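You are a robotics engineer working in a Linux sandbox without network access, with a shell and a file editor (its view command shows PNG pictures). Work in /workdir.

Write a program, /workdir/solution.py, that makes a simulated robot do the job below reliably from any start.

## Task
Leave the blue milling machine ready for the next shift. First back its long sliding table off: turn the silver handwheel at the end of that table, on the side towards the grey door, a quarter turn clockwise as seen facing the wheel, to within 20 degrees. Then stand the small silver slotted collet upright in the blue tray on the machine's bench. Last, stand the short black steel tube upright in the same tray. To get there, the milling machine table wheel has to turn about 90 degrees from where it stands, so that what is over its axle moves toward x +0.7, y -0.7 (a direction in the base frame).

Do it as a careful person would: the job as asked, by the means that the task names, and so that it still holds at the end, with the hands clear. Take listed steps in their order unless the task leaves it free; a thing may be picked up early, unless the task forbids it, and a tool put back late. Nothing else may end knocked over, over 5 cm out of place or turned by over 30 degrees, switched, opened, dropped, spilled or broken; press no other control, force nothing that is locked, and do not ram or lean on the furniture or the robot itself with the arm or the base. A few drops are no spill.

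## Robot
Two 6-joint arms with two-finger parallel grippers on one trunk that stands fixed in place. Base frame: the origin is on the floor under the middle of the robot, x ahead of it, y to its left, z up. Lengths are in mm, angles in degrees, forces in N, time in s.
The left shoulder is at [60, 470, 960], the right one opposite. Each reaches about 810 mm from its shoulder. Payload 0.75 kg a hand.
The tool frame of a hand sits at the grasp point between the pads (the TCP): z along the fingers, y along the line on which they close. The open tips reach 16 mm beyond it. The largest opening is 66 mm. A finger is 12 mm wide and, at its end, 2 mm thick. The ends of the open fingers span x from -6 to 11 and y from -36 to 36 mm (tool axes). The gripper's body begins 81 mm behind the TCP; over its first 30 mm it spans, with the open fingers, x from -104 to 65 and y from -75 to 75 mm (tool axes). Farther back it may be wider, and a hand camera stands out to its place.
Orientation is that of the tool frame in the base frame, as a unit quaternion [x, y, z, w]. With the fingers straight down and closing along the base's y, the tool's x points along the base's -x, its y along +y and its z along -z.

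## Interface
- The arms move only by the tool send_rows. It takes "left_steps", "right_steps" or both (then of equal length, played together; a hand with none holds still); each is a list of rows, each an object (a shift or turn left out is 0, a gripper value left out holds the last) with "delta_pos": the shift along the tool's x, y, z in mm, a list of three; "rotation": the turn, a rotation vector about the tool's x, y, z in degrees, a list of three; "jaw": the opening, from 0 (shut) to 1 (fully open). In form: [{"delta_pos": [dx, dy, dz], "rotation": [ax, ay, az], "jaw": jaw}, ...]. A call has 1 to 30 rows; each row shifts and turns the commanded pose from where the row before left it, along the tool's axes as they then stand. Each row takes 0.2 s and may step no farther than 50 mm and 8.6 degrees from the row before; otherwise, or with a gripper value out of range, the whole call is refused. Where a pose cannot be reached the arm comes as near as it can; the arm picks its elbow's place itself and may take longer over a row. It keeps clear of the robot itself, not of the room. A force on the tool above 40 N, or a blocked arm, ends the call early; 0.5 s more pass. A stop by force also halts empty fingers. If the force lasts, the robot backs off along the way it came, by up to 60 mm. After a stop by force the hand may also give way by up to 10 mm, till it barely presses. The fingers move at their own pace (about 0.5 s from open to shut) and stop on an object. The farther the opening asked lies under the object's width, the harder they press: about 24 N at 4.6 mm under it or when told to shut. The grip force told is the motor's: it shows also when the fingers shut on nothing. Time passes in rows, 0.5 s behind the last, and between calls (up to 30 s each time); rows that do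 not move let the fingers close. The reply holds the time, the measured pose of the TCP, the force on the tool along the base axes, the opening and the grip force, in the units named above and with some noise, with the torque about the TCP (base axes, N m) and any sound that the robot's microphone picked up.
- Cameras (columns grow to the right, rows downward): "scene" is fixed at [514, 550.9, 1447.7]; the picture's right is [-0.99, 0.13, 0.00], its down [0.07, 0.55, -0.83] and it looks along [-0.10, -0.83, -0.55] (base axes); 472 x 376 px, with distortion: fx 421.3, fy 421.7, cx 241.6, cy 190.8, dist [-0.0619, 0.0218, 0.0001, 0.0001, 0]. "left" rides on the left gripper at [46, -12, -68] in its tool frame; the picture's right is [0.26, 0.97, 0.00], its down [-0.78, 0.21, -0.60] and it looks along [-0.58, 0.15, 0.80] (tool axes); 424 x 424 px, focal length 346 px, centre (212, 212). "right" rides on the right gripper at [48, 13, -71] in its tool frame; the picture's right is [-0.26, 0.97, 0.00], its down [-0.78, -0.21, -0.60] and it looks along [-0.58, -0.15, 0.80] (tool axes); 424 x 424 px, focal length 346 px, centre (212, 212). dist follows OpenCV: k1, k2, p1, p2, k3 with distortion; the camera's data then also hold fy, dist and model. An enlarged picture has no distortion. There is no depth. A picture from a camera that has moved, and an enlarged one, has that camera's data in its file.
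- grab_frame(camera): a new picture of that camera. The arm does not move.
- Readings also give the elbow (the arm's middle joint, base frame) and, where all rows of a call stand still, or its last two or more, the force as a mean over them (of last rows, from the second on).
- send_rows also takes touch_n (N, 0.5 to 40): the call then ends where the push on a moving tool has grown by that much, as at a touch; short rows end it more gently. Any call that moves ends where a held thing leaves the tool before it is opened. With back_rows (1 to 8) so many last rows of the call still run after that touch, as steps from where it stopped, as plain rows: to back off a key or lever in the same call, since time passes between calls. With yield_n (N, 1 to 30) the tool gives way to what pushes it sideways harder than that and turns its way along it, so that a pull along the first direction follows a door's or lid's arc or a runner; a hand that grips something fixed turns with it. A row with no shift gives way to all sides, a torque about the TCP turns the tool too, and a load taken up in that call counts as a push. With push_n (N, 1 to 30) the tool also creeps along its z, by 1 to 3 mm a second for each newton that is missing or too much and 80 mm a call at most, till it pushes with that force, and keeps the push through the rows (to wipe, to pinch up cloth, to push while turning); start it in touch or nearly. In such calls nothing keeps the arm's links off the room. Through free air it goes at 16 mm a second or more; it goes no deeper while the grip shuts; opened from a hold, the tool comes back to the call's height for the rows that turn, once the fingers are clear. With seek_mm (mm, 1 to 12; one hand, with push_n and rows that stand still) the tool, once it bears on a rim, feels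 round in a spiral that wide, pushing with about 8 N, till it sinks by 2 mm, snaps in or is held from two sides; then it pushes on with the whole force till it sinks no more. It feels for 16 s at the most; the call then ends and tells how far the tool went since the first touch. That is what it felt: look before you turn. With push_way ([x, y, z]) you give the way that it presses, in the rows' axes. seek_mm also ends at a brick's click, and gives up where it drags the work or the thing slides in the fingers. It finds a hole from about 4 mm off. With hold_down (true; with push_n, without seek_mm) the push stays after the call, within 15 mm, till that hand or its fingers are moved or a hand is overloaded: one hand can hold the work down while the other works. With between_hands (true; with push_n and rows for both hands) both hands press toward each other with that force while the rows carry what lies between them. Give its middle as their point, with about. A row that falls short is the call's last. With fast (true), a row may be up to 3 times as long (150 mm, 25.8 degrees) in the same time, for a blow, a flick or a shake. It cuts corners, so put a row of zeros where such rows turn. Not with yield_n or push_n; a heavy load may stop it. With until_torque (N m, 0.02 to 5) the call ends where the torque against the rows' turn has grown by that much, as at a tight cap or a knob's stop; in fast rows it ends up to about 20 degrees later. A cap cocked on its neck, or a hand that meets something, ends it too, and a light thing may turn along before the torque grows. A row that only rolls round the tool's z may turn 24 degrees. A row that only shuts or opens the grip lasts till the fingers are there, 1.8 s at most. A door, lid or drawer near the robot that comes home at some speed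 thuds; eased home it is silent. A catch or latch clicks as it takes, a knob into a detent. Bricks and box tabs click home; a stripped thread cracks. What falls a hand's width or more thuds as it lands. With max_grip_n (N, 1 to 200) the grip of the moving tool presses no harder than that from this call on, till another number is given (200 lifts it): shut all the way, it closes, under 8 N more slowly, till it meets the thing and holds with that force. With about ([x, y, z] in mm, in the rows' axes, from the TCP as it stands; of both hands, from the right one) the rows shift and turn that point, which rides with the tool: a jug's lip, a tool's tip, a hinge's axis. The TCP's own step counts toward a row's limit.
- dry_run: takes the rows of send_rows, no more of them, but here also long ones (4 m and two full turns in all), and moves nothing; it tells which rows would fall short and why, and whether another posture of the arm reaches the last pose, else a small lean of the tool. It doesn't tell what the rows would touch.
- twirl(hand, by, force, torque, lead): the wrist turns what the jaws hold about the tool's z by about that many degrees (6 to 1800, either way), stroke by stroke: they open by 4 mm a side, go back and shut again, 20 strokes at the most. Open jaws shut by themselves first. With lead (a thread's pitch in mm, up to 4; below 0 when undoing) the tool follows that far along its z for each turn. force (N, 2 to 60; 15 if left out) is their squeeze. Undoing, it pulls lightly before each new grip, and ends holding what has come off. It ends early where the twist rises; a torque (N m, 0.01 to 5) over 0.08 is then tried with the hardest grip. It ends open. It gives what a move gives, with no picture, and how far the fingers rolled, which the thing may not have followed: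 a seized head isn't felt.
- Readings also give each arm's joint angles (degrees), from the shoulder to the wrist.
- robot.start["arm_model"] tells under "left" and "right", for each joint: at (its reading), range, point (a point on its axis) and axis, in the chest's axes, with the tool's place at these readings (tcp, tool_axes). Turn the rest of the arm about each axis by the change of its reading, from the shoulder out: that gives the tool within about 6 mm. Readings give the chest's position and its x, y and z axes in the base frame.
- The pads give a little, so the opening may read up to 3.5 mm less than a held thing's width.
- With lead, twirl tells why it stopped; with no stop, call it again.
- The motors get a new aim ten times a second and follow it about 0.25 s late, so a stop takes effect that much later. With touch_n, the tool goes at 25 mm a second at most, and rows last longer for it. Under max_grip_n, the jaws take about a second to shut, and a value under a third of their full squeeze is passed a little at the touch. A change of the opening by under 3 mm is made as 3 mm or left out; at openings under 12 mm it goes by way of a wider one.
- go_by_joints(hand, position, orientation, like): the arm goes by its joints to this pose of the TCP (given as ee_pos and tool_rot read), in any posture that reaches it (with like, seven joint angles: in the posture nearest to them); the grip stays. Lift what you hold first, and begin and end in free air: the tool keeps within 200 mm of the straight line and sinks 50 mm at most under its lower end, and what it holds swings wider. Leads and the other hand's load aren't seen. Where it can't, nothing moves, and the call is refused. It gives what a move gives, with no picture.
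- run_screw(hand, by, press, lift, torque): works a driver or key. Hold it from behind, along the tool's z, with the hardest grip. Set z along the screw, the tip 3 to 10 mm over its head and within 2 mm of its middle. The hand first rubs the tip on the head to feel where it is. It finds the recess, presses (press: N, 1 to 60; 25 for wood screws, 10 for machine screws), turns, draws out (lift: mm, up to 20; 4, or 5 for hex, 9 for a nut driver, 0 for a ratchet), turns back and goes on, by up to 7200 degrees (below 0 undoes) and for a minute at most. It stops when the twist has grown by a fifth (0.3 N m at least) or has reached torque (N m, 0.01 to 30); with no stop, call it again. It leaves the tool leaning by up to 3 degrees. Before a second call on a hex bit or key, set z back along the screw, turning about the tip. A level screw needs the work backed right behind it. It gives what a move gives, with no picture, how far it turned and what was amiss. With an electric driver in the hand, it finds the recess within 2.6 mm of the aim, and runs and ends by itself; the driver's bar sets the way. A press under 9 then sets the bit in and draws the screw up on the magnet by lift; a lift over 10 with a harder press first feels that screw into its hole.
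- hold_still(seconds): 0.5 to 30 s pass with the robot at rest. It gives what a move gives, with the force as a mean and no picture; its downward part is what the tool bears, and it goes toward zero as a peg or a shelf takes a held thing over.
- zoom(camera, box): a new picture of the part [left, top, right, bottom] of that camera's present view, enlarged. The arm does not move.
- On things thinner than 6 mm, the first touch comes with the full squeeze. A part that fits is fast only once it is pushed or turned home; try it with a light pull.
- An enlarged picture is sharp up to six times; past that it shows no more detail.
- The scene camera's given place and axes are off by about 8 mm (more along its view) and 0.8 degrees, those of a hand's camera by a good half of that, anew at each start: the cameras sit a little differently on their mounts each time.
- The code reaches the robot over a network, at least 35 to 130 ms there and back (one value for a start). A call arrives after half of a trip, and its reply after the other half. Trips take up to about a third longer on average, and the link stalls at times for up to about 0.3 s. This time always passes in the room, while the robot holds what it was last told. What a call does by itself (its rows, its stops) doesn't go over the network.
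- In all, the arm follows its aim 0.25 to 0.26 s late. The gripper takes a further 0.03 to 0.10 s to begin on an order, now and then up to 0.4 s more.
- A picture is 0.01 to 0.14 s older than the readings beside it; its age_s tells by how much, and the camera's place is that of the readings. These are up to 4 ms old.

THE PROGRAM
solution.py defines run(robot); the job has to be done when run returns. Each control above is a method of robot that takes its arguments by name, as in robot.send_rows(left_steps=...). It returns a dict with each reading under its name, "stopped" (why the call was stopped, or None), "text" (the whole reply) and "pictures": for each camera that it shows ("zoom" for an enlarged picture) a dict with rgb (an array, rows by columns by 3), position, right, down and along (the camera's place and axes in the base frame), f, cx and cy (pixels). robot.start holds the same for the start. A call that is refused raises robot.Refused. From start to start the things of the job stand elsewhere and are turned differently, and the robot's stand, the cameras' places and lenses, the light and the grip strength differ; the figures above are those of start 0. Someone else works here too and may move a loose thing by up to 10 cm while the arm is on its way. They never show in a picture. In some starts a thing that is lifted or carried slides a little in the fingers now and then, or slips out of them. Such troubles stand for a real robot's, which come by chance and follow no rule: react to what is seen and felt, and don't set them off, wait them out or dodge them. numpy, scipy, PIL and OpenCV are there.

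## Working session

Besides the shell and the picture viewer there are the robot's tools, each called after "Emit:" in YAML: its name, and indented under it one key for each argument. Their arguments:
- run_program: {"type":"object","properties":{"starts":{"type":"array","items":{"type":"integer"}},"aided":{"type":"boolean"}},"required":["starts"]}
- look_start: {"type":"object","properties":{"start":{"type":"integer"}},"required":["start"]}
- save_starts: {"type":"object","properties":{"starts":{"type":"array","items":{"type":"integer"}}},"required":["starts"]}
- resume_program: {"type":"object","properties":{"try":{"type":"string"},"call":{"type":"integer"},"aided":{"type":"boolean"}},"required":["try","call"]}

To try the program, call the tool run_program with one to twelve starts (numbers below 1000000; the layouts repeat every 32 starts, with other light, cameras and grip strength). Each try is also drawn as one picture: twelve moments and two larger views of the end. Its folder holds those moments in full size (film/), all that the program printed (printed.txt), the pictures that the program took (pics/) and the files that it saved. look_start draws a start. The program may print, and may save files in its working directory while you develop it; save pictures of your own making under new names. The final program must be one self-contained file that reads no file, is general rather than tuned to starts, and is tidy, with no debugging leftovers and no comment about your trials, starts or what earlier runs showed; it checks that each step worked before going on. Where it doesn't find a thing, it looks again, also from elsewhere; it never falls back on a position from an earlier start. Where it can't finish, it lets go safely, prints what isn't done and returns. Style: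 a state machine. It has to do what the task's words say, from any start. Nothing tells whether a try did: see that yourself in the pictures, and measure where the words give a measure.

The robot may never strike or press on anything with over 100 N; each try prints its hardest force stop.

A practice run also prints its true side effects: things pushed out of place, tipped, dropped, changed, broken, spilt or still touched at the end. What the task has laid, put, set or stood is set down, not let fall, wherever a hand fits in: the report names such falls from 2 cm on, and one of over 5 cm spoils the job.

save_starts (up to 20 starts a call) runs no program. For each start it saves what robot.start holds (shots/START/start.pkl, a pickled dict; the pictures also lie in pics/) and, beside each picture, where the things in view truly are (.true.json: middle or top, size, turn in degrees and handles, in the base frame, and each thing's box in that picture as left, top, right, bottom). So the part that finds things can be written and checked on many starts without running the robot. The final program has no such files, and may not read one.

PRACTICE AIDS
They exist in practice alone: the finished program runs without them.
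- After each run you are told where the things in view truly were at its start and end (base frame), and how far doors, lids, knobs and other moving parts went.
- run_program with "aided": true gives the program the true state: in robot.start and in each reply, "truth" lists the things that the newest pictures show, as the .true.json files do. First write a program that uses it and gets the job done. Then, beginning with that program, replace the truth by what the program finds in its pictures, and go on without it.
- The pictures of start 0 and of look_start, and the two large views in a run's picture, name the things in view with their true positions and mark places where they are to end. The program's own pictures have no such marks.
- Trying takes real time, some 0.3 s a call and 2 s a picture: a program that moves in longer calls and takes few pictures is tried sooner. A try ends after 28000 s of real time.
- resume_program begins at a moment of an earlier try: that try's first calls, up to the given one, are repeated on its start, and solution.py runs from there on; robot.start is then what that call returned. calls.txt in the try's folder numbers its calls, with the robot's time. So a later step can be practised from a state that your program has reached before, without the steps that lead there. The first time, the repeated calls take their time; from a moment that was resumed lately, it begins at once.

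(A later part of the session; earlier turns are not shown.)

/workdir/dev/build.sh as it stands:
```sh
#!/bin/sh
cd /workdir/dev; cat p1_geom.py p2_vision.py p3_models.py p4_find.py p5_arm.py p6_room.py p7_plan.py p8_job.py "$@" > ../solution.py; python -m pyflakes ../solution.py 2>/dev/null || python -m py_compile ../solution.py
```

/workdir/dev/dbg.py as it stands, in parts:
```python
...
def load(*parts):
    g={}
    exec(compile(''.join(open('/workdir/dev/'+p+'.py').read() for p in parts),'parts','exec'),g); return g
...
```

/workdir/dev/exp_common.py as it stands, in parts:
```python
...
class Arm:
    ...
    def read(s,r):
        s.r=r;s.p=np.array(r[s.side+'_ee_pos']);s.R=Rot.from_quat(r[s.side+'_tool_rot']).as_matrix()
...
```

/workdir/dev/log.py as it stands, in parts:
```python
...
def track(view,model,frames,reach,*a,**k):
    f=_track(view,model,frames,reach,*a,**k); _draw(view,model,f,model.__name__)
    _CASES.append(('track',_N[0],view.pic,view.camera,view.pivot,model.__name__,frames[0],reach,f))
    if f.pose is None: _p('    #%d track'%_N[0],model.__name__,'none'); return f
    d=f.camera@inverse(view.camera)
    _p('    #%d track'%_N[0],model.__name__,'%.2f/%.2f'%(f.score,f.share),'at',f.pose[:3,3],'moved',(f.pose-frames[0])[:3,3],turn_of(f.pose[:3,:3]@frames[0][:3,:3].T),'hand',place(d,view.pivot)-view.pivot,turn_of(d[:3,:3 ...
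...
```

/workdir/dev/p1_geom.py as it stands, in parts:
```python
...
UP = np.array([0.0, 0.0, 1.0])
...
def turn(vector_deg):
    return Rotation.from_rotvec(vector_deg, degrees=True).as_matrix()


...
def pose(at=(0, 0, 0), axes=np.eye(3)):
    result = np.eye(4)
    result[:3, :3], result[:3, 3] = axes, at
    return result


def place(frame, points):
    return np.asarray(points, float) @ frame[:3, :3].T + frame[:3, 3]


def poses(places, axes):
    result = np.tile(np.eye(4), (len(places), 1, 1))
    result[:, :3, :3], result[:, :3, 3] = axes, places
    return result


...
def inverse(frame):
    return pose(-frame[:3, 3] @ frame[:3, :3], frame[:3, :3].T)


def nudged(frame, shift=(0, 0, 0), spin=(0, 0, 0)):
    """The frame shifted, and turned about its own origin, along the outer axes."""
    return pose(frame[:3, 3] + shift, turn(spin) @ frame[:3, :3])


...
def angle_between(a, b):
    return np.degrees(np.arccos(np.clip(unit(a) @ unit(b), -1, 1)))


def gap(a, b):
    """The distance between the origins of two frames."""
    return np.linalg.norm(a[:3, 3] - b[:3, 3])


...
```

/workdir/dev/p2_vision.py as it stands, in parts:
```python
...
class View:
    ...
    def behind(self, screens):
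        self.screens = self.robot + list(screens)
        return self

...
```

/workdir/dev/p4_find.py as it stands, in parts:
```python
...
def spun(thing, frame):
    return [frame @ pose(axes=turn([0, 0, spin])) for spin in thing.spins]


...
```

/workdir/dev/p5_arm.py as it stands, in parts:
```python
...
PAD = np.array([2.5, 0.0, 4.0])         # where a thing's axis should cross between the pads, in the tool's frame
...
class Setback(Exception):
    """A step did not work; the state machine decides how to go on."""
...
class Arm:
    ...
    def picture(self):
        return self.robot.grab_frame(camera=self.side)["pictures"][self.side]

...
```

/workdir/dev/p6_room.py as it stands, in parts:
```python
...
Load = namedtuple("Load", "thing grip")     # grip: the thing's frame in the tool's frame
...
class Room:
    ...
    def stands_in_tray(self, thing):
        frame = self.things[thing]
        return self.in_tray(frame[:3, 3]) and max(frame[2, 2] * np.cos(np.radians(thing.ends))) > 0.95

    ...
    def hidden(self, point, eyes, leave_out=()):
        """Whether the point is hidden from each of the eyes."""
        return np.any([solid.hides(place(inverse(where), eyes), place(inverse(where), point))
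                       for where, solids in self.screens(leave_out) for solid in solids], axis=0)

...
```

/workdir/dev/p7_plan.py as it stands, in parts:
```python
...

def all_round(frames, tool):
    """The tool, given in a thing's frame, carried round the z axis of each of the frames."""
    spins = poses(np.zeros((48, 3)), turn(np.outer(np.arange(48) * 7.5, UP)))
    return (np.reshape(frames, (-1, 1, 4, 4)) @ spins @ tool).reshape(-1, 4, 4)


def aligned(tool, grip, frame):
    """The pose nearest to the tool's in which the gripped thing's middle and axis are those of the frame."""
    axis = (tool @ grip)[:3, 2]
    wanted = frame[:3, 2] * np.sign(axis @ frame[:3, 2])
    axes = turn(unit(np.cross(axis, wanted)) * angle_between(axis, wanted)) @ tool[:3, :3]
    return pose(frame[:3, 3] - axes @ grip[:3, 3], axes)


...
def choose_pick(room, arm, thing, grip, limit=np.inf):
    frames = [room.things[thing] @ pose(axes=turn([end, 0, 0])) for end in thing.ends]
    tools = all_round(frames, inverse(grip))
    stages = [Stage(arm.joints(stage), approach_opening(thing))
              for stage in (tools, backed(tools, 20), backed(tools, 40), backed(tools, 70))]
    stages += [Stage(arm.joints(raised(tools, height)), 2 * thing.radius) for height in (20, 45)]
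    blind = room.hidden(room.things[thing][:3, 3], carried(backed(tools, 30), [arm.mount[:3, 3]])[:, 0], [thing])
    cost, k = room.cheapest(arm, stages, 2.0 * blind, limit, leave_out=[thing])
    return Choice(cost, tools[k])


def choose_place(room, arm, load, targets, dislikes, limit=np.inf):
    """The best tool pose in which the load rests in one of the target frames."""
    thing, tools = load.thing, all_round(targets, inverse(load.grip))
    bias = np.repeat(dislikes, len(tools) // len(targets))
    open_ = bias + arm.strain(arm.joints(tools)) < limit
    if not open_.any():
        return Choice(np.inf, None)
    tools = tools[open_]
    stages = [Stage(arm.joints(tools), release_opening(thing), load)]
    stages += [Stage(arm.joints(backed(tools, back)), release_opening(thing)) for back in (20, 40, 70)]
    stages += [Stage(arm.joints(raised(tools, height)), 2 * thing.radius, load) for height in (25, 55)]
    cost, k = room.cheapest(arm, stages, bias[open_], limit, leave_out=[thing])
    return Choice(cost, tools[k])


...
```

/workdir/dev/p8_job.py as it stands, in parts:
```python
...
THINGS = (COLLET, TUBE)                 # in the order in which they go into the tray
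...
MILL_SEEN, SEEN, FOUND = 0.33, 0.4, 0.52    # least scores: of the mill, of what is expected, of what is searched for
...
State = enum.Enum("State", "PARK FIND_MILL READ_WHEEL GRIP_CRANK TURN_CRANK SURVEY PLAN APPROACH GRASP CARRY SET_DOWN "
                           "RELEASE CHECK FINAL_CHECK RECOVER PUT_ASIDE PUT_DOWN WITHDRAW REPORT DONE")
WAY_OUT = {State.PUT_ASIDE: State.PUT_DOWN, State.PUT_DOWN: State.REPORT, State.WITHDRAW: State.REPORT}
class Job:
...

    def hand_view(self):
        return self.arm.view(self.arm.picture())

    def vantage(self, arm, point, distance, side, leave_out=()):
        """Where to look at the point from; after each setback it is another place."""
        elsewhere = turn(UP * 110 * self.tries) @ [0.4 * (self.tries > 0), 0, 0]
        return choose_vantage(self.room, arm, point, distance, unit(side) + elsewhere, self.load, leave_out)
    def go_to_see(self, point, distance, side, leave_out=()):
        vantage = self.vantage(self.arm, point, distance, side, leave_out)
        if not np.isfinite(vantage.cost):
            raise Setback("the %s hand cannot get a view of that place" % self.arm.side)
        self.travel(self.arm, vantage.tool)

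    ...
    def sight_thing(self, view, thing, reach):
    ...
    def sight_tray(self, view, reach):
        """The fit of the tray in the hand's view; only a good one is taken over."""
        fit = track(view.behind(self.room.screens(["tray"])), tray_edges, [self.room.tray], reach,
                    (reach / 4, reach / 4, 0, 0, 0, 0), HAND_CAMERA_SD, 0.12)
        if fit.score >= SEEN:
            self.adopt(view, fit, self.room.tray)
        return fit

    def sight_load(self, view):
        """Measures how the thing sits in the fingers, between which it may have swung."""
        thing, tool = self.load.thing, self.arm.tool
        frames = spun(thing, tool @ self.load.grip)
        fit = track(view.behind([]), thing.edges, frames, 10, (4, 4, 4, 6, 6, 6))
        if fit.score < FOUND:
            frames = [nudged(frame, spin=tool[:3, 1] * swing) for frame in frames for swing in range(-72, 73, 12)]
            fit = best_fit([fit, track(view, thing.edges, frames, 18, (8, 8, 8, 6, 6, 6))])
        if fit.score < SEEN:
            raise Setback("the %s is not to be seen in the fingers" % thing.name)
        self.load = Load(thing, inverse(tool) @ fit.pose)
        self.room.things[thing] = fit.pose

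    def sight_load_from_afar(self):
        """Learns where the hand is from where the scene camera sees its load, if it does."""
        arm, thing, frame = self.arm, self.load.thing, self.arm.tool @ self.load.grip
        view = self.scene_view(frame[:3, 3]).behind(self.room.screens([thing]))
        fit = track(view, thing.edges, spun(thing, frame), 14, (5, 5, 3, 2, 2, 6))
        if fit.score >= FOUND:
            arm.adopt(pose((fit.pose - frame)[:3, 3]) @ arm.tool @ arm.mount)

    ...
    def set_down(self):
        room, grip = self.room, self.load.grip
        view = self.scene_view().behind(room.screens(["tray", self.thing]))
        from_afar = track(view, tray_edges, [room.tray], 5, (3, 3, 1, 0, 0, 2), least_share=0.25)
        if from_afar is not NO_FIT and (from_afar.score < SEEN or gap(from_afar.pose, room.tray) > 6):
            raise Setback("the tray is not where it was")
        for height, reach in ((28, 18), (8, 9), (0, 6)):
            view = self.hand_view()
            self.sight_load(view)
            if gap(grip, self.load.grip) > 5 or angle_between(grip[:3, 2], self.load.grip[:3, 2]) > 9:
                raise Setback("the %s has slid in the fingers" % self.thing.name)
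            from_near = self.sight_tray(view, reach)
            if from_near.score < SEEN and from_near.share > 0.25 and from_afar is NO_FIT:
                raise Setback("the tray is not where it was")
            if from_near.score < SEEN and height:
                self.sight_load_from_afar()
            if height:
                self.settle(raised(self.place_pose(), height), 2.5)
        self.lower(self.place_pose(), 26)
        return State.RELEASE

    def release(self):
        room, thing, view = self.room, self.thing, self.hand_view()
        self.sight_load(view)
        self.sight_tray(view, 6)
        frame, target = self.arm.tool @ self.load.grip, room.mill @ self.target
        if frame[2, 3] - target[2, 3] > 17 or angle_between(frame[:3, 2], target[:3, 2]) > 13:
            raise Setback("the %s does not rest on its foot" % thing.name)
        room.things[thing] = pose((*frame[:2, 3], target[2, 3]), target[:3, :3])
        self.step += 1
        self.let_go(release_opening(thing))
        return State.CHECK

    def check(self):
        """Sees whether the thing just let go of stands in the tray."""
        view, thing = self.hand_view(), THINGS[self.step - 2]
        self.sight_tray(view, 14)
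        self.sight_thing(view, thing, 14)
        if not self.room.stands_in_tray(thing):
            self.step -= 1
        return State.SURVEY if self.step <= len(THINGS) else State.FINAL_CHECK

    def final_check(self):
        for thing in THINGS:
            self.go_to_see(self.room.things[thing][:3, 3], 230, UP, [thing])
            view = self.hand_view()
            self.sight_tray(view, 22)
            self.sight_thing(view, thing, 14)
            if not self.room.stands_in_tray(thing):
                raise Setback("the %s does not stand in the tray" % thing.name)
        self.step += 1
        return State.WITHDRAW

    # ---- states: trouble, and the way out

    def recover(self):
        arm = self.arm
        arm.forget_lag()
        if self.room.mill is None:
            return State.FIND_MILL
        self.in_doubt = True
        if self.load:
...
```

```bash
cd /workdir/dev; python - <<'E'
import re
s=open('p8_job.py').read()
old=s[s.index('    def sight_load(self, view):'):s.index('    def sight_load_from_afar')]
new='''    def sight_load(self, view):
        """Measures how the thing sits in the fingers, in which it may have slid or swung, unless its foot is hidden."""
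        thing, tool = self.load.thing, self.arm.tool
        frames = spun(thing, tool @ self.load.grip)
        if self.room.hidden(frames[0][:3, 3] - UP * (thing.height / 2 - 2), view.camera[None, :3, 3], [thing]).any():
            return
        fit = track(view.behind([]), thing.edges, frames, 10, (4, 4, 4, 6, 6, 6))
        if fit.score < FOUND or not between_pads(thing, inverse(tool) @ fit.pose):
            frames = [nudged(frame, spin=tool[:3, 1] * swing) for frame in frames for swing in range(-72, 73, 12)]
            fit = track(view, thing.edges, frames, 18, (8, 8, 8, 6, 6, 6))
        if fit.score >= FOUND and between_pads(thing, inverse(tool) @ fit.pose):
            self.load = Load(thing, inverse(tool) @ fit.pose)

'''
s=s.replace(old,new)
s=s.replace('''    def hand_view(self):
        return self.arm.view(self.arm.picture())
''','''    def hand_view(self):
        view = self.arm.view(self.arm.picture())
        if self.load:
            self.room.things[self.load.thing] = self.arm.tool @ self.load.grip
        return view
''')
old=s[s.index("            view = self.hand_view()\n            self.sight_load(view)\n            if gap(grip"):s.index("            if from_near.score < SEEN and from_near.share")]
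new='''            view = self.hand_view()
            from_near = self.sight_tray(view, reach)
            self.sight_load(view)
            if gap(grip, self.load.grip) > 5 or angle_between(grip[:3, 2], self.load.grip[:3, 2]) > 9:
                raise Setback("the %s has slid in the fingers" % self.thing.name)
'''
s=s.replace(old,new)
s=s.replace('''        self.sight_load(view)
        self.sight_tray(view, 6)
''','''        self.sight_tray(view, 6)
        self.sight_load(view)
''')
open('p8_job.py','w').write(s)
s=open('p7_plan.py').read()
old=s[s.index('def all_round'):s.index('def aligned')]
new='''def all_round(thing, frames, tool):
    """The tool, given in the thing's frame, carried round the thing as it is in each of the frames."""
    turns = np.vstack([turn([end, 0, 0]) @ turn(np.outer(np.arange(48) * 7.5, UP)) for end in thing.ends])
    return (np.reshape(frames, (-1, 1, 4, 4)) @ poses(np.zeros((len(turns), 3)), turns) @ tool).reshape(-1, 4, 4)


def between_pads(thing, grip):
    """Whether the fingers can be holding a thing that has this frame in the tool's frame."""
    *across, along = place(inverse(grip), PAD)
    return abs(grip[1, 3]) < 5 and abs(grip[1, 2]) < 0.3 and np.hypot(*across) < 18 and abs(along) < thing.height


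'''
s=s.replace(old,new)
s=s.replace('''    frames = [room.things[thing] @ pose(axes=turn([end, 0, 0])) for end in thing.ends]
    tools = all_round(frames, inverse(grip))
''','''    tools = all_round(thing, room.things[thing], inverse(grip))
''')
s=s.replace("load.thing, all_round(targets, inverse(load.grip))","load.thing, all_round(load.thing, targets, inverse(load.grip))")
open('p7_plan.py','w').write(s)
E
./build.sh log.py; awk 'length>120' p*.py
```

```text
(no output)
```

Emit:
run_program:
  starts: [30,0,1,2,3,4,5,7]
  aided: true

```text
start 30: the program ran to its end; ended at 226 s after 121 calls; force stops 0; side effects: none; picture: runs/016_start30/film.png
truly, at the start (base frame, mm): milling machine table wheel middle [807.0, -152.0, 1046.0], turned to -0.0 degrees (shut -7200.0, open 7200.0); collet middle [343.0, -153.0, 867.0], turned 41.0 degrees; out tray top [659.0, -58.0, 854.0], turned -14.0 degrees; steel spacer middle [332.0, 19.0, 880.0], turned 1.0 degrees
truly, at the end (base frame, mm): milling machine table wheel middle [806.0, -153.0, 1053.0], turned to 91.1 degrees (shut -7200.0, open 7200.0); collet middle [662.0, -45.0, 871.0], turned 118.0 degrees; out tray top [660.0, -57.0, 854.0], turned -13.0 degrees; steel spacer middle [625.0, -58.0, 884.0], turned 61.0 degrees
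truly, parts that move: milling machine table wheel turns from -7200 (shut) to 7200 (open) degrees: -0 at the start, -0 to 91.4 on the way, 91.1 at the end; milling machine cross wheel turns from -2400 (shut) to 4800 (open) degrees: -0 at the start, -0.1 to -0 on the way, -0.1 at the end; milling machine table slides from -60 (shut) to 60 (open) mm: -0 at the start, -0 to 0.8 on the way, 0.8 at the end; milling machine vice jaw slides from -1 (shut) to 46 (open) mm: 0 at the start, 0 to 0 on the way, 0 at the end; mill drawer unit chucks drawer slides from 0 (shut) to 257 (open) mm: 0 at the start, 0 to 0 on the way, 0 at the end; mill drawer unit parallels drawer slides from 0 (shut) to 257 (open) mm: 0 at the start, 0 to 0 on the way, 0 at the end; milling machine vice screw turns from -90 (shut) to 4140 (open) degrees: 0 at the start, 0 to 0 on the way, 0 at the end; milling machine saddle slides from -20 (shut) to 40 (open) mm: -0 at the start, -0 to -0 on the way, -0 at the end
CHECK: the collet is not where it was
Done: the wheel is turned by 92 degrees, and the collet and the tube stand in the tray.
end: setbacks 1 cpu 44 {'tube': array([626., -50., 884.]), 'collet': array([664., -28., 872.])}

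start 0: the program ran to its end; ended at 193 s after 118 calls; force stops 4, the hardest at 40 N; side effects: none; picture: runs/016_start0/film.png
truly, at the start (base frame, mm): milling machine table wheel middle [747.0, -325.0, 1046.0], turned to -0.0 degrees (shut -7200.0, open 7200.0); collet middle [502.0, 85.0, 867.0], turned 105.0 degrees; out tray top [573.0, -155.0, 855.0], turned 132.0 degrees; steel spacer middle [468.0, -37.0, 880.0], turned 111.0 degrees; dispatch tray middle [573.0, -155.0, 871.0], turned 132.0 degrees
truly, at the end (base frame, mm): milling machine table wheel middle [745.0, -325.0, 1053.0], turned to 95.1 degrees (shut -7200.0, open 7200.0); collet middle [595.0, -166.0, 872.0], turned 97.0 degrees; out tray top [573.0, -155.0, 855.0], turned 132.0 degrees; steel spacer middle [561.0, -135.0, 885.0], turned 70.0 degrees
truly, parts that move: milling machine table wheel turns from -7200 (shut) to 7200 (open) degrees: -0 at the start, -0 to 95.1 on the way, 95.1 at the end; milling machine table slides from -60 (shut) to 60 (open) mm: -0 at the start, -0 to 0.8 on the way, 0.8 at the end; milling machine vice jaw slides from -1 (shut) to 46 (open) mm: -0 at the start, -0 to -0 on the way, -0 at the end; mill drawer unit chucks drawer slides from 0 (shut) to 257 (open) mm: 0 at the start, 0 to 0 on the way, 0 at the end; mill drawer unit parallels drawer slides from 0 (shut) to 257 (open) mm: 0 at the start, 0 to 0 on the way, 0 at the end
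  stop: 107.5 stopped in row 3 (right hand): the force on the tool passed its limit  [50. 23. 21.  5. 56.  2.]
  stop: 108.6 stopped in row 3 (right hand): the force on the tool passed its limit  [49. 24. 25.  5. 54.  2.]
  stop: 109.8 stopped in row 3 (right hand): the force on the tool passed its limit  [47. 25. 28.  6. 53.  1.]
  stop: 110.9 stopped in row 3 (right hand): the force on the tool passed its limit  [46. 27. 31.  7. 51. -0.]
CARRY: the right arm was stopped on its way
Done: the wheel is turned by 94 degrees, and the collet and the tube stand in the tray.
end: setbacks 1 cpu 42 {'tube': array([ 554., -134.,  884.]), 'collet': array([ 593., -164.,  872.])}

start 1: the program ran to its end; ended at 201 s after 110 calls; force stops 6, the hardest at 40 N; side effects: none; picture: runs/016_start1/film.png
truly, at the start (base frame, mm): milling machine table wheel middle [807.0, -152.0, 1046.0], turned to -0.0 degrees (shut -7200.0, open 7200.0); collet middle [348.0, -96.0, 867.0], turned 42.0 degrees; steel spacer middle [410.0, -36.0, 880.0], turned -40.0 degrees; dispatch tray middle [470.0, -131.0, 871.0], turned 8.0 degrees
truly, at the end (base frame, mm): milling machine table wheel middle [806.0, -153.0, 1053.0], turned to 90.8 degrees (shut -7200.0, open 7200.0); collet middle [441.0, -127.0, 872.0], turned 150.0 degrees; out tray top [471.0, -130.0, 855.0], turned 8.0 degrees; steel spacer middle [507.0, -121.0, 885.0], turned -71.0 degrees; chip brush middle [357.0, 550.0, 854.0], turned -86.0 degrees
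truly, parts that move: milling machine table wheel turns from -7200 (shut) to 7200 (open) degrees: -0 at the start, -0.2 to 90.8 on the way, 90.8 at the end; milling machine cross wheel turns from -2400 (shut) to 4800 (open) degrees: -0 at the start, -0 to -0 on the way, -0 at the end; milling machine table slides from -60 (shut) to 60 (open) mm: -0 at the start, -0 to 0.8 on the way, 0.8 at the end; milling machine vice jaw slides from -1 (shut) to 46 (open) mm: 0 at the start, 0 to 0 on the way, 0 at the end; mill drawer unit chucks drawer slides from 0 (shut) to 257 (open) mm: 0 at the start, 0 to 0 on the way, 0 at the end; mill drawer unit parallels drawer slides from 0 (shut) to 257 (open) mm: 0 at the start, 0 to 0 on the way, 0 at the end
  stop: 40.0 stopped in row 4 (right hand): the force on the tool passed its limit  [ 23.  25.  24. -32.  27. -49.]
  stop: 41.6 stopped in row 5 (right hand): the force on the tool passed its limit  [ 24.  25.  24. -34.  29. -47.]
  stop: 42.8 stopped in row 3 (right hand): the force on the tool passed its limit  [ 24.  26.  25. -36.  29. -46.]
  stop: 44.4 stopped in row 5 (right hand): the force on the tool passed its limit  [ 24.  26.  24. -37.  30. -44.]
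  stop: 46.0 stopped in row 5 (right hand): the force on the tool passed its limit  [ 25.  26.  25. -39.  30. -42.]
  stop: 47.9 stopped in row 5 (right hand): the force on the tool passed its limit  [ 25.  26.  24. -40.  32. -41.]
READ_WHEEL: the crank is not where it was
Done: the wheel is turned by 89 degrees, and the collet and the tube stand in the tray.
end: setbacks 1 cpu 38 {'tube': array([ 494., -123.,  884.]), 'collet': array([ 437., -133.,  871.])}

start 2: the program ran to its end; ended at 229 s after 120 calls; force stops 2, the hardest at 40 N; side effects: none; picture: runs/016_start2/film.png
truly, at the start (base frame, mm): milling machine table wheel middle [807.0, -152.0, 1046.0], turned to -0.0 degrees (shut -7200.0, open 7200.0); collet middle [381.0, -126.0, 867.0], turned 51.0 degrees; out tray top [674.0, -76.0, 854.0], turned 32.0 degrees; steel spacer middle [447.0, -103.0, 880.0], turned -137.0 degrees; dispatch tray middle [674.0, -76.0, 870.0], turned 32.0 degrees
truly, at the end (base frame, mm): milling machine table wheel middle [806.0, -152.0, 1052.0], turned to 88.7 degrees (shut -7200.0, open 7200.0); collet middle [648.0, -96.0, 871.0], turned 0.0 degrees; out tray top [674.0, -76.0, 854.0], turned 32.0 degrees; steel spacer middle [679.0, -82.0, 884.0], turned -82.0 degrees
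truly, parts that move: milling machine table wheel turns from -7200 (shut) to 7200 (open) degrees: -0 at the start, -0.1 to 89 on the way, 88.7 at the end; milling machine cross wheel turns from -2400 (shut) to 4800 (open) degrees: -0 at the start, -0 to -0 on the way, -0 at the end; milling machine table slides from -60 (shut) to 60 (open) mm: -0 at the start, -0 to 0.7 on the way, 0.7 at the end; mill drawer unit chucks drawer slides from 0 (shut) to 257 (open) mm: 0 at the start, 0 to 0 on the way, 0 at the end; mill drawer unit parallels drawer slides from 0 (shut) to 257 (open) mm: 0 at the start, 0 to 0 on the way, 0 at the end; milling machine saddle slides from -20 (shut) to 40 (open) mm: -0 at the start, -0 to -0 on the way, -0 at the end
READ_WHEEL: the crank is not where it was
GRASP: the collet is not where it was
  stop: 204.9 stopped in row 2 (right hand): the force on the tool passed its limit  [ 31.  21.  24.   8.  40. -12.]
  stop: 206.0 stopped in row 2 (right hand): the force on the tool passed its limit  [ 31.  22.  25.   8.  40. -12.]
Done: the wheel is turned by 92 degrees, and the collet and the tube stand in the tray.
end: setbacks 2 cpu 44 {'tube': array([684., -71., 884.]), 'collet': array([652., -82., 871.])}

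start 3: the program ran to its end; ended at 193 s after 108 calls; force stops 0; side effects: none; picture: runs/016_start3/film.png
truly, at the start (base frame, mm): milling machine table wheel middle [807.0, -152.0, 1046.0], turned to -0.0 degrees (shut -7200.0, open 7200.0); collet middle [345.0, -156.0, 867.0], turned 43.0 degrees; out tray top [607.0, -118.0, 854.0], turned -172.0 degrees; steel spacer middle [339.0, -12.0, 880.0], turned -82.0 degrees; dispatch tray middle [607.0, -118.0, 870.0], turned -172.0 degrees
truly, at the end (base frame, mm): milling machine table wheel middle [807.0, -152.0, 1053.0], turned to 96.9 degrees (shut -7200.0, open 7200.0); collet middle [576.0, -120.0, 871.0], turned -30.0 degrees; out tray top [607.0, -118.0, 854.0], turned -172.0 degrees; steel spacer middle [638.0, -113.0, 884.0], turned -156.0 degrees
truly, parts that move: milling machine table wheel turns from -7200 (shut) to 7200 (open) degrees: -0 at the start, -0.2 to 96.9 on the way, 96.9 at the end; milling machine table slides from -60 (shut) to 60 (open) mm: -0 at the start, -0 to 0.8 on the way, 0.8 at the end; milling machine vice jaw slides from -1 (shut) to 46 (open) mm: 0 at the start, 0 to 0 on the way, 0 at the end; mill drawer unit chucks drawer slides from 0 (shut) to 257 (open) mm: 0 at the start, 0 to 0 on the way, 0 at the end; mill drawer unit parallels drawer slides from 0 (shut) to 257 (open) mm: 0 at the start, 0 to 0 on the way, 0 at the end; milling machine saddle slides from -20 (shut) to 40 (open) mm: -0 at the start, -0 to -0 on the way, -0 at the end
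Done: the wheel is turned by 96 degrees, and the collet and the tube stand in the tray.
end: setbacks 0 cpu 35 {'tube': array([ 638., -111.,  884.]), 'collet': array([ 573., -119.,  871.])}

start 4: the program ran to its end; ended at 250 s after 139 calls; force stops 0; side effects: none; picture: runs/016_start4/film.png
truly, at the start (base frame, mm): milling machine table wheel middle [757.0, -202.0, 1046.0], turned to -0.0 degrees (shut -7200.0, open 7200.0); collet middle [263.0, -216.0, 867.0], turned -167.0 degrees; out tray top [555.0, -130.0, 854.0], turned -144.0 degrees; steel spacer middle [325.0, -64.0, 880.0], turned -149.0 degrees; dispatch tray middle [555.0, -130.0, 870.0], turned -144.0 degrees
truly, at the end (base frame, mm): milling machine table wheel middle [756.0, -203.0, 1053.0], turned to 92.6 degrees (shut -7200.0, open 7200.0); collet middle [532.0, -147.0, 871.0], turned 150.0 degrees; out tray top [556.0, -129.0, 854.0], turned -144.0 degrees; steel spacer middle [581.0, -119.0, 884.0], turned -111.0 degrees; chip brush middle [307.0, 500.0, 854.0], turned -86.0 degrees; aluminium block middle [420.0, 530.0, 870.0], turned -80.0 degrees
truly, parts that move: milling machine table wheel turns from -7200 (shut) to 7200 (open) degrees: -0 at the start, -1.8 to 93.2 on the way, 92.6 at the end; milling machine table slides from -60 (shut) to 60 (open) mm: -0 at the start, -0 to 0.8 on the way, 0.8 at the end; mill drawer unit chucks drawer slides from 0 (shut) to 257 (open) mm: 0 at the start, 0 to 0 on the way, 0 at the end; mill drawer unit parallels drawer slides from 0 (shut) to 257 (open) mm: 0 at the start, 0 to 0 on the way, 0 at the end; milling machine saddle slides from -20 (shut) to 40 (open) mm: -0 at the start, -0 to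 -0 on the way, -0 at the end
GRASP: the collet is not where it was
  stop: 182.8 stopped in row 9 (right hand): the held thing left the tool; the comma [ 30.  65.  79.  24.  56. -51.]
CARRY: the tube has left the fingers
SET_DOWN: the tube has slid in the fingers
Done: the wheel is turned by 91 degrees, and the collet and the tube stand in the tray.
end: setbacks 3 cpu 58 {'tube': array([ 574., -122.,  884.]), 'collet': array([ 532., -146.,  872.])}

start 5: the program ran to its end; ended at 179 s after 106 calls; force stops 0; side effects: none; picture: runs/016_start5/film.png
truly, at the start (base frame, mm): milling machine table wheel middle [676.0, -466.0, 1046.0], turned to -0.0 degrees (shut -7200.0, open 7200.0); collet middle [398.0, -182.0, 867.0], turned -16.0 degrees; out tray top [576.0, -309.0, 855.0], turned 111.0 degrees; steel spacer middle [451.0, 10.0, 880.0], turned -38.0 degrees; dispatch tray middle [576.0, -309.0, 871.0], turned 111.0 degrees
truly, at the end (base frame, mm): milling machine table wheel middle [675.0, -466.0, 1053.0], turned to 93.1 degrees (shut -7200.0, open 7200.0); collet middle [587.0, -325.0, 872.0], turned -66.0 degrees; out tray top [577.0, -309.0, 855.0], turned 111.0 degrees; steel spacer middle [569.0, -262.0, 885.0], turned 9.0 degrees; dispatch tray middle [577.0, -309.0, 871.0], turned 111.0 degrees
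truly, parts that move: milling machine table wheel turns from -7200 (shut) to 7200 (open) degrees: -0 at the start, -0.7 to 93.1 on the way, 93.1 at the end; milling machine cross wheel turns from -2400 (shut) to 4800 (open) degrees: -0 at the start, -0 to -0 on the way, -0 at the end; milling machine table slides from -60 (shut) to 60 (open) mm: -0 at the start, -0 to 0.8 on the way, 0.8 at the end; milling machine vice jaw slides from -1 (shut) to 46 (open) mm: -0 at the start, -0 to -0 on the way, -0 at the end; mill drawer unit parallels drawer slides from 0 (shut) to 257 (open) mm: 0 at the start, 0 to 0 on the way, 0 at the end; milling machine saddle slides from -20 (shut) to 40 (open) mm: -0 at the start, -0 to -0 on the way, -0 at the end; mill drawer unit chucks drawer slides from 0 (shut) to 257 (open) mm: 0 at the start, 0 to 0 on the way, 0 at the end
Done: the wheel is turned by 93 degrees, and the collet and the tube stand in the tray.
end: setbacks 0 cpu 40 {'tube': array([ 558., -273.,  884.]), 'collet': array([ 579., -323.,  872.])}

start 7: the program ran to its end; ended at 212 s after 123 calls; force stops 0; side effects: none; picture: runs/016_start7/film.png
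truly, at the start (base frame, mm): milling machine table wheel middle [676.0, -395.0, 1046.0], turned to -0.0 degrees (shut -7200.0, open 7200.0); collet middle [375.0, 9.0, 867.0], turned 32.0 degrees; out tray top [494.0, -180.0, 855.0], turned 143.0 degrees; steel spacer middle [434.0, -65.0, 880.0], turned 158.0 degrees; dispatch tray middle [494.0, -179.0, 871.0], turned 143.0 degrees
truly, at the end (base frame, mm): milling machine table wheel middle [675.0, -395.0, 1052.0], turned to 87.7 degrees (shut -7200.0, open 7200.0); collet middle [476.0, -158.0, 872.0], turned 43.0 degrees; out tray top [495.0, -179.0, 855.0], turned 143.0 degrees; steel spacer middle [528.0, -196.0, 885.0], turned 72.0 degrees; dispatch tray middle [496.0, -178.0, 871.0], turned 143.0 degrees
truly, parts that move: milling machine table wheel turns from -7200 (shut) to 7200 (open) degrees: -0 at the start, -0.5 to 97.6 on the way, 87.7 at the end; milling machine table slides from -60 (shut) to 60 (open) mm: -0 at the start, -0 to 0.8 on the way, 0.7 at the end; milling machine vice jaw slides from -1 (shut) to 46 (open) mm: -0 at the start, -0 to -0 on the way, -0 at the end; milling machine cross wheel turns from -2400 (shut) to 4800 (open) degrees: -0 at the start, -0 to -0 on the way, -0 at the end; mill drawer unit chucks drawer slides from 0 (shut) to 257 (open) mm: 0 at the start, 0 to 0 on the way, 0 at the end; mill drawer unit parallels drawer slides from 0 (shut) to 257 (open) mm: 0 at the start, 0 to 0 on the way, 0 at the end
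Done: the wheel is turned by 88 degrees, and the collet and the tube stand in the tray.
end: setbacks 0 cpu 39 {'tube': array([ 534., -195.,  884.]), 'collet': array([ 481., -159.,  871.])}
```

```bash
cd /workdir/runs; for s in 30 1 2 4; do echo == $s; grep -v '^      t' 016_start$s/log.txt | grep -n "SETBACK" -B5 -A7 | cut -c1-190; done
```

```text
== 30
54-RELEASE cpu 32 err [1.4 0.  5.8] [2.9 4.2 2. ]
55-    #29 track tray_edges 0.11/0.13 at [661.6 -41.1 850. ] moved [-0.  -0.1  0. ] [0. 0. 0.] hand [ 0.1  0.6 -1.2] [ 0.5 -0.4 -0.1]
56-CHECK cpu 32 err [1.4 0.  5.8] [2.9 4.2 2. ]
57-    #30 track tray_edges 0.28/0.42 at [660.3 -44.1 850. ] moved [-1.3 -3.1  0. ] [0. 0. 0.] hand [ 1.8  4.1 11.5] [ 1.5 -1.7 -0. ]
58-    #31 track collet_edges 0.28/0.86 at [656.4 -33.9 871.5] moved [ 0.5 -2.9  0. ] [ 0.   0.  47.8] hand [-0.6  3.8  2.2] [2.6 0.4 0.7]
59:  SETBACK the collet is not where it was
60-RECOVER cpu 33 err [1.4 0.  5.8] [2.9 4.2 2. ]
61-SURVEY cpu 33 err [1.4 0.  5.8] [2.9 4.2 2. ]
62-    #32 search tray_edges 0.56/1.00 (array([663. , -38.6, 849.9]), array([-0.,  0.,  1.]))
63-    #33 search collet_edges 0.44/1.00 (array([664. , -24.8, 867.1]), array([-0., -0.,  1.]))
64-    #34 search tube_edges 0.57/0.97 (array([332.6,  33.8, 879.8]), array([ 0., -0.,  1.]))
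65-    #35 search collet_edges 0.70/1.00 (array([663.4, -24.3, 867.5]), array([ 0., -0.,  1.]))
66-PLAN cpu 37 err [1.4 0.  5.8] [2.9 4.2 2. ]
== 1
16-    #4 wheel 0.64/0.84 angle -125.7 moved [0.1 0.3 0. ] hand [-0.2 -0.7 -2.2] [ 0.1  0.6 -0. ]
17-TURN_CRANK cpu 13 err [1.8 0.5 2.4] [-0.2  0.8 -2.5]
18-READ_WHEEL cpu 14 err [1.8 0.5 2.4] [-0.2  0.8 -2.5]
19-    mount right 6 [ 0.7 -0.2 -0. ]
20-    #5 wheel 0.63/0.98 angle 170.2 moved [-0.3  0.9  0. ] hand [ 0.  -0.1 -2. ] [-0.5  1.1 -0.3]
21:  SETBACK the crank is not where it was
22-RECOVER cpu 15 err [3.5 0.3 3.4] [-0.1  1.9 -2. ]
23-READ_WHEEL cpu 15 err [3.5 0.3 3.4] [-0.1  1.9 -2. ]
24-    #6 wheel 0.61/0.97 angle 170.1 moved [-0.2  0.2  0. ] hand [ 0.  -0.   0.5] [-0.1  0.   0.1]
25-GRIP_CRANK cpu 17 err [3.1 0.3 3.1] [-0.2  2.  -2.1]
26-    #7 wheel 0.67/0.95 angle 171.0 moved [ 1.  -1.5  0. ] hand [-0.2  0.3  0.4] [ 0.1 -0.4  1.4]
27-    #8 wheel 0.67/0.97 angle 170.8 moved [-0.  -0.1  0. ] hand [ 0.1  0.1 -0.3] [-0.1  0.4  0.1]
28-TURN_CRANK cpu 18 err [2.6 0.3 3.1] [-0.3  0.6 -2.6]
== 2
16-    #4 wheel 0.61/0.86 angle -125.4 moved [-0.1 -0.6  0. ] hand [0.2 1.6 0.1] [ 0.2 -0.   0.4]
17-TURN_CRANK cpu 12 err [-0.8  2.8  0.7] [-0.5  1.3  3.7]
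18-READ_WHEEL cpu 12 err [-0.8  2.8  0.7] [-0.5  1.3  3.7]
19-    mount right 6 [4.8 3.  5. ]
20-    #5 wheel 0.61/0.95 angle 176.4 moved [-0.2 -2.8  0. ] hand [0.  0.3 4.7] [ 1.3 -2.4 -0.3]
21:  SETBACK the crank is not where it was
22-RECOVER cpu 13 err [-5.   2.8 -1.4] [ 0.2 -1.4  3.3]
23-READ_WHEEL cpu 13 err [-5.   2.8 -1.4] [ 0.2 -1.4  3.3]
24-    #6 wheel 0.62/0.97 angle 176.6 moved [ 0.  -0.3  0. ] hand [-0.   0.  -0.4] [ 0.  -0.1 -0.1]
25-GRIP_CRANK cpu 15 err [-4.7  2.8 -1.2] [ 0.3 -1.5  3.2]
26-    #7 wheel 0.62/0.95 angle 176.6 moved [-1.6  4.9  0. ] hand [ 0.3 -1.  -1.4] [-0.6  0.6 -2.5]
27-    #8 wheel 0.63/0.95 angle 176.9 moved [0.1 0.1 0. ] hand [-0.2 -0.2  0.6] [ 0.3 -0.2  0. ]
28-TURN_CRANK cpu 16 err [-3.5  3.6 -0.9] [-0.2  1.   3.5]
--
37-  plan 5.0 right lean 40 [[ 62.3  57.2  96.3 -53.4  44.9  96.8]] [[ 32.4  23.5  33.    4.5  41.3 -10.9]]
38-APPROACH cpu 24 err [-7.   3.8 -2.5] [-0.2 -0.7  3.6]
39-    #14 track collet_edges 0.74/1.00 at [ 381.5 -119.1  867. ] moved [ 5.3 -3.5  0. ] [ 0.   0.  -1.2] hand [-2.8  1.9 -6.9] [1.5 4.  0.6]
40-GRASP cpu 24 err [-3.1  5.8  3.8] [-1.8  3.4  3.3]
41-    #15 track collet_edges 0.16/1.00 at [ 381.9 -129.   867. ] moved [ 0.4 -9.9  0. ] [ 0.   0.  14.6] hand [-0.3  7.8 -8.8] [2.1 1.9 1.2]
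42:  SETBACK the collet is not where it was
43-RECOVER cpu 25 err [-3.1  5.8  3.8] [-1.8  3.4  3.3]
44-SURVEY cpu 25 err [-3.1  5.8  3.8] [-1.8  3.4  3.3]
45-    #16 search tray_edges 0.67/0.62 (array([676.3, -67.5, 849.8]), array([-0.,  0.,  1.]))
46-    #17 search collet_edges 0.45/1.00 (array([ 467.8, -162.9,  867.1]), array([0., 0., 1.]))
47-    #18 search tube_edges 0.74/1.00 (array([447. , -95.5, 879.6]), array([ 0., -0.,  1.]))
48-    #19 search collet_edges 0.76/1.00 (array([ 468. , -163.1,  868. ]), array([-0.,  0.,  1.]))
49-PLAN cpu 29 err [-3.1  5.8  3.8] [-1.8  3.4  3.3]
== 4
34-APPROACH cpu 23 err [ 7.8 -3.3  2.1] [1.4 1.5 0.3]
35-    #13 track collet_edges 0.69/1.00 at [ 263.3 -226.2  867. ] moved [-4.9 -0.5  0. ] [0.  0.  0.6] hand [ 2.6  0.3 -2.7] [ 0.4 -0.6 -0.4]
36-GRASP cpu 23 err [ 7.1 -5.8  4.8] [1.9 1.  0.7]
37-    #14 track collet_edges 0.78/1.00 at [ 265.6 -224.7  867. ] moved [2.2 1.5 0. ] [ 0.   0.  -0.5] hand [-1.8 -1.2  1.8] [-0.5  0.5  0.2]
38-    #15 track collet_edges 0.18/1.00 at [ 263.5 -225.2  867. ] moved [-2.1 -0.5  0. ] [ 0.   0.  25.8] hand [8.5 2.  0.5] [ 0.4  0.6 -0.6]
39:  SETBACK the collet is not where it was
40-RECOVER cpu 24 err [ 7.8 -4.2  2.6] [1.4 1.6 0.7]
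41-SURVEY cpu 24 err [ 7.8 -4.2  2.6] [1.4 1.6 0.7]
42-    #16 search tray_edges 0.56/1.00 (array([ 558.1, -138.9,  849.7]), array([0., 0., 1.]))
43-    #17 search collet_edges 0.44/1.00 (array([ 340.2, -160.5,  867.3]), array([ 0., -0.,  1.]))
44-    #18 search tube_edges 0.69/1.00 (array([327.7, -71.6, 879.6]), array([ 0., -0.,  1.]))
45-    #19 search collet_edges 0.75/1.00 (array([ 340.2, -160.8,  867.5]), array([-0., -0.,  1.]))
46-PLAN cpu 28 err [ 7.8 -4.2  2.6] [1.4 1.6 0.7]
--
78-    #39 track tube_edges 0.80/0.94 at [328.6 -67.1 880. ] moved [ 3.1 -0.4  0. ] [0.  0.  1.4] hand [-2.4  0.3 -0.1] [-0.1  0.5  0.2]
79-    #40 track tube_edges 0.79/1.00 at [328.7 -67.  880. ] moved [0.2 0.1 0. ] [0.  0.  0.5] hand [-0.6 -0.4  0.5] [-0.   0.1 -0. ]
80-    #41 track tube_edges 0.82/1.00 at [328.9 -66.8 880. ] moved [0.2 0.2 0. ] [ 0.   0.  -2.1] hand [-0.6 -0.8  0.5] [ 0.4 -0.2  0.2]
81-CARRY cpu 41 err [-1.   0.5  2.5] [1.8 0.5 1.7]
82-    #42 track tube_edges 0.70/0.93 at [328.3 -67.8 918.1] moved [-0.6 -0.5 -0.3] [0.1 0.2 2.9] hand [-0. -0. -0.] [0. 0. 0.]
83:  SETBACK the tube has left the fingers
84-RECOVER cpu 41 err [-1.   0.5  2.5] [1.8 0.5 1.7]
85-SURVEY cpu 41 err [-1.   0.5  2.5] [1.8 0.5 1.7]
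86-    #43 search tray_edges 0.56/1.00 (array([ 559.5, -133.2,  849.8]), array([0., 0., 1.]))
87-    #44 search collet_edges 0.39/0.99 (array([ 532.9, -148.5,  867.3]), array([ 0., -0.,  1.]))
88-    #45 search tube_edges 0.73/1.00 (array([ 417.7, -130.3,  879.7]), array([ 0., -0.,  1.]))
89-    #46 search collet_edges 0.77/0.99 (array([ 533.6, -149.2,  868.1]), array([0., 0., 1.]))
90-PLAN cpu 46 err [-1.   0.5  2.5] [1.8 0.5 1.7]
--
101-SET_DOWN cpu 51 err [-1.   2.9 -0.5] [ 1.  -0.7  2. ]
102-    #53 track tray_edges 0.60/0.96 at [ 557.2 -133.5  849.6] moved [ 0.2  0.1 -0.4] [ 0.   0.  -0.2] hand [ 0. -0.  0.] [0. 0. 0.]
103-    #54 track tray_edges 0.61/0.33 at [ 554.9 -132.2  850. ] moved [-2.1  1.4  0. ] [0. 0. 0.] hand [ 1.6 -1.1 -5.8] [-1.9  0.4  0.4]
104-    #55 track tube_edges 0.37/0.72 at [ 579.1 -131.8  934.5] moved [0.2 0.4 0.9] [-1.3  0.9  0.1] hand [ 0. -0. -0.] [0. 0. 0.]
105-    #56 track tube_edges 0.75/0.71 at [ 578.6 -133.1  910.2] moved [ -0.3  -0.9 -23.4] [-67.8  18.3   1.2] hand [ 0. -0. -0.] [0. 0. 0.]
106:  SETBACK the tube has slid in the fingers
107-RECOVER cpu 52 err [2.5 1.1 4.3] [0.9 1.3 1.5]
108-SURVEY cpu 52 err [2.5 1.1 4.3] [0.9 1.3 1.5]
109-    #57 search tray_edges 0.62/0.93 (array([ 555.1, -132.4,  849.6]), array([-0.,  0.,  1.]))
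110-CARRY cpu 54 err [2.5 1.1 4.3] [0.9 1.3 1.5]
111-    #58 track tube_edges 0.76/0.70 at [ 578.8 -132.9  910.7] moved [-0.1 -0.3  0.1] [-0.4 -0.3  2.9] hand [-0. -0. -0.] [0. 0. 0.]
112-SET_DOWN cpu 55 err [2.5 1.1 4.3] [0.9 1.3 1.5]
113-    #59 track tray_edges 0.56/1.00 at [ 555.4 -132.   849.7] moved [ 0.3  0.5 -0.3] [ 0.   0.  -0.5] hand [ 0. -0.  0.] [0. 0. 0.]
```

```bash
cd /workdir/dev; python - <<'E'
s=open('p8_job.py').read()
old=s[s.index('    def check(self):'):s.index('    # ---- states: trouble')]
new='''    def check(self):
        """Sees from above whether the things that were let go of stand in the tray."""
        for thing in THINGS[:self.step - 1]:
            self.go_to_see(self.room.things[thing][:3, 3], 230, UP, [thing])
            view = self.hand_view()
            self.sight_tray(view, 22)
            self.sight_thing(view, thing, 18)
            if not self.room.stands_in_tray(thing):
                raise Setback("the %s does not stand in the tray" % thing.name)
        if self.step <= len(THINGS):
            return State.SURVEY
        self.step += 1
        return State.WITHDRAW

'''
s=s.replace(old,new).replace("RELEASE CHECK FINAL_CHECK RECOVER","RELEASE CHECK RECOVER")
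open('p8_job.py','w').write(s)
E
./build.sh log.py
```

```text
(no output)
```

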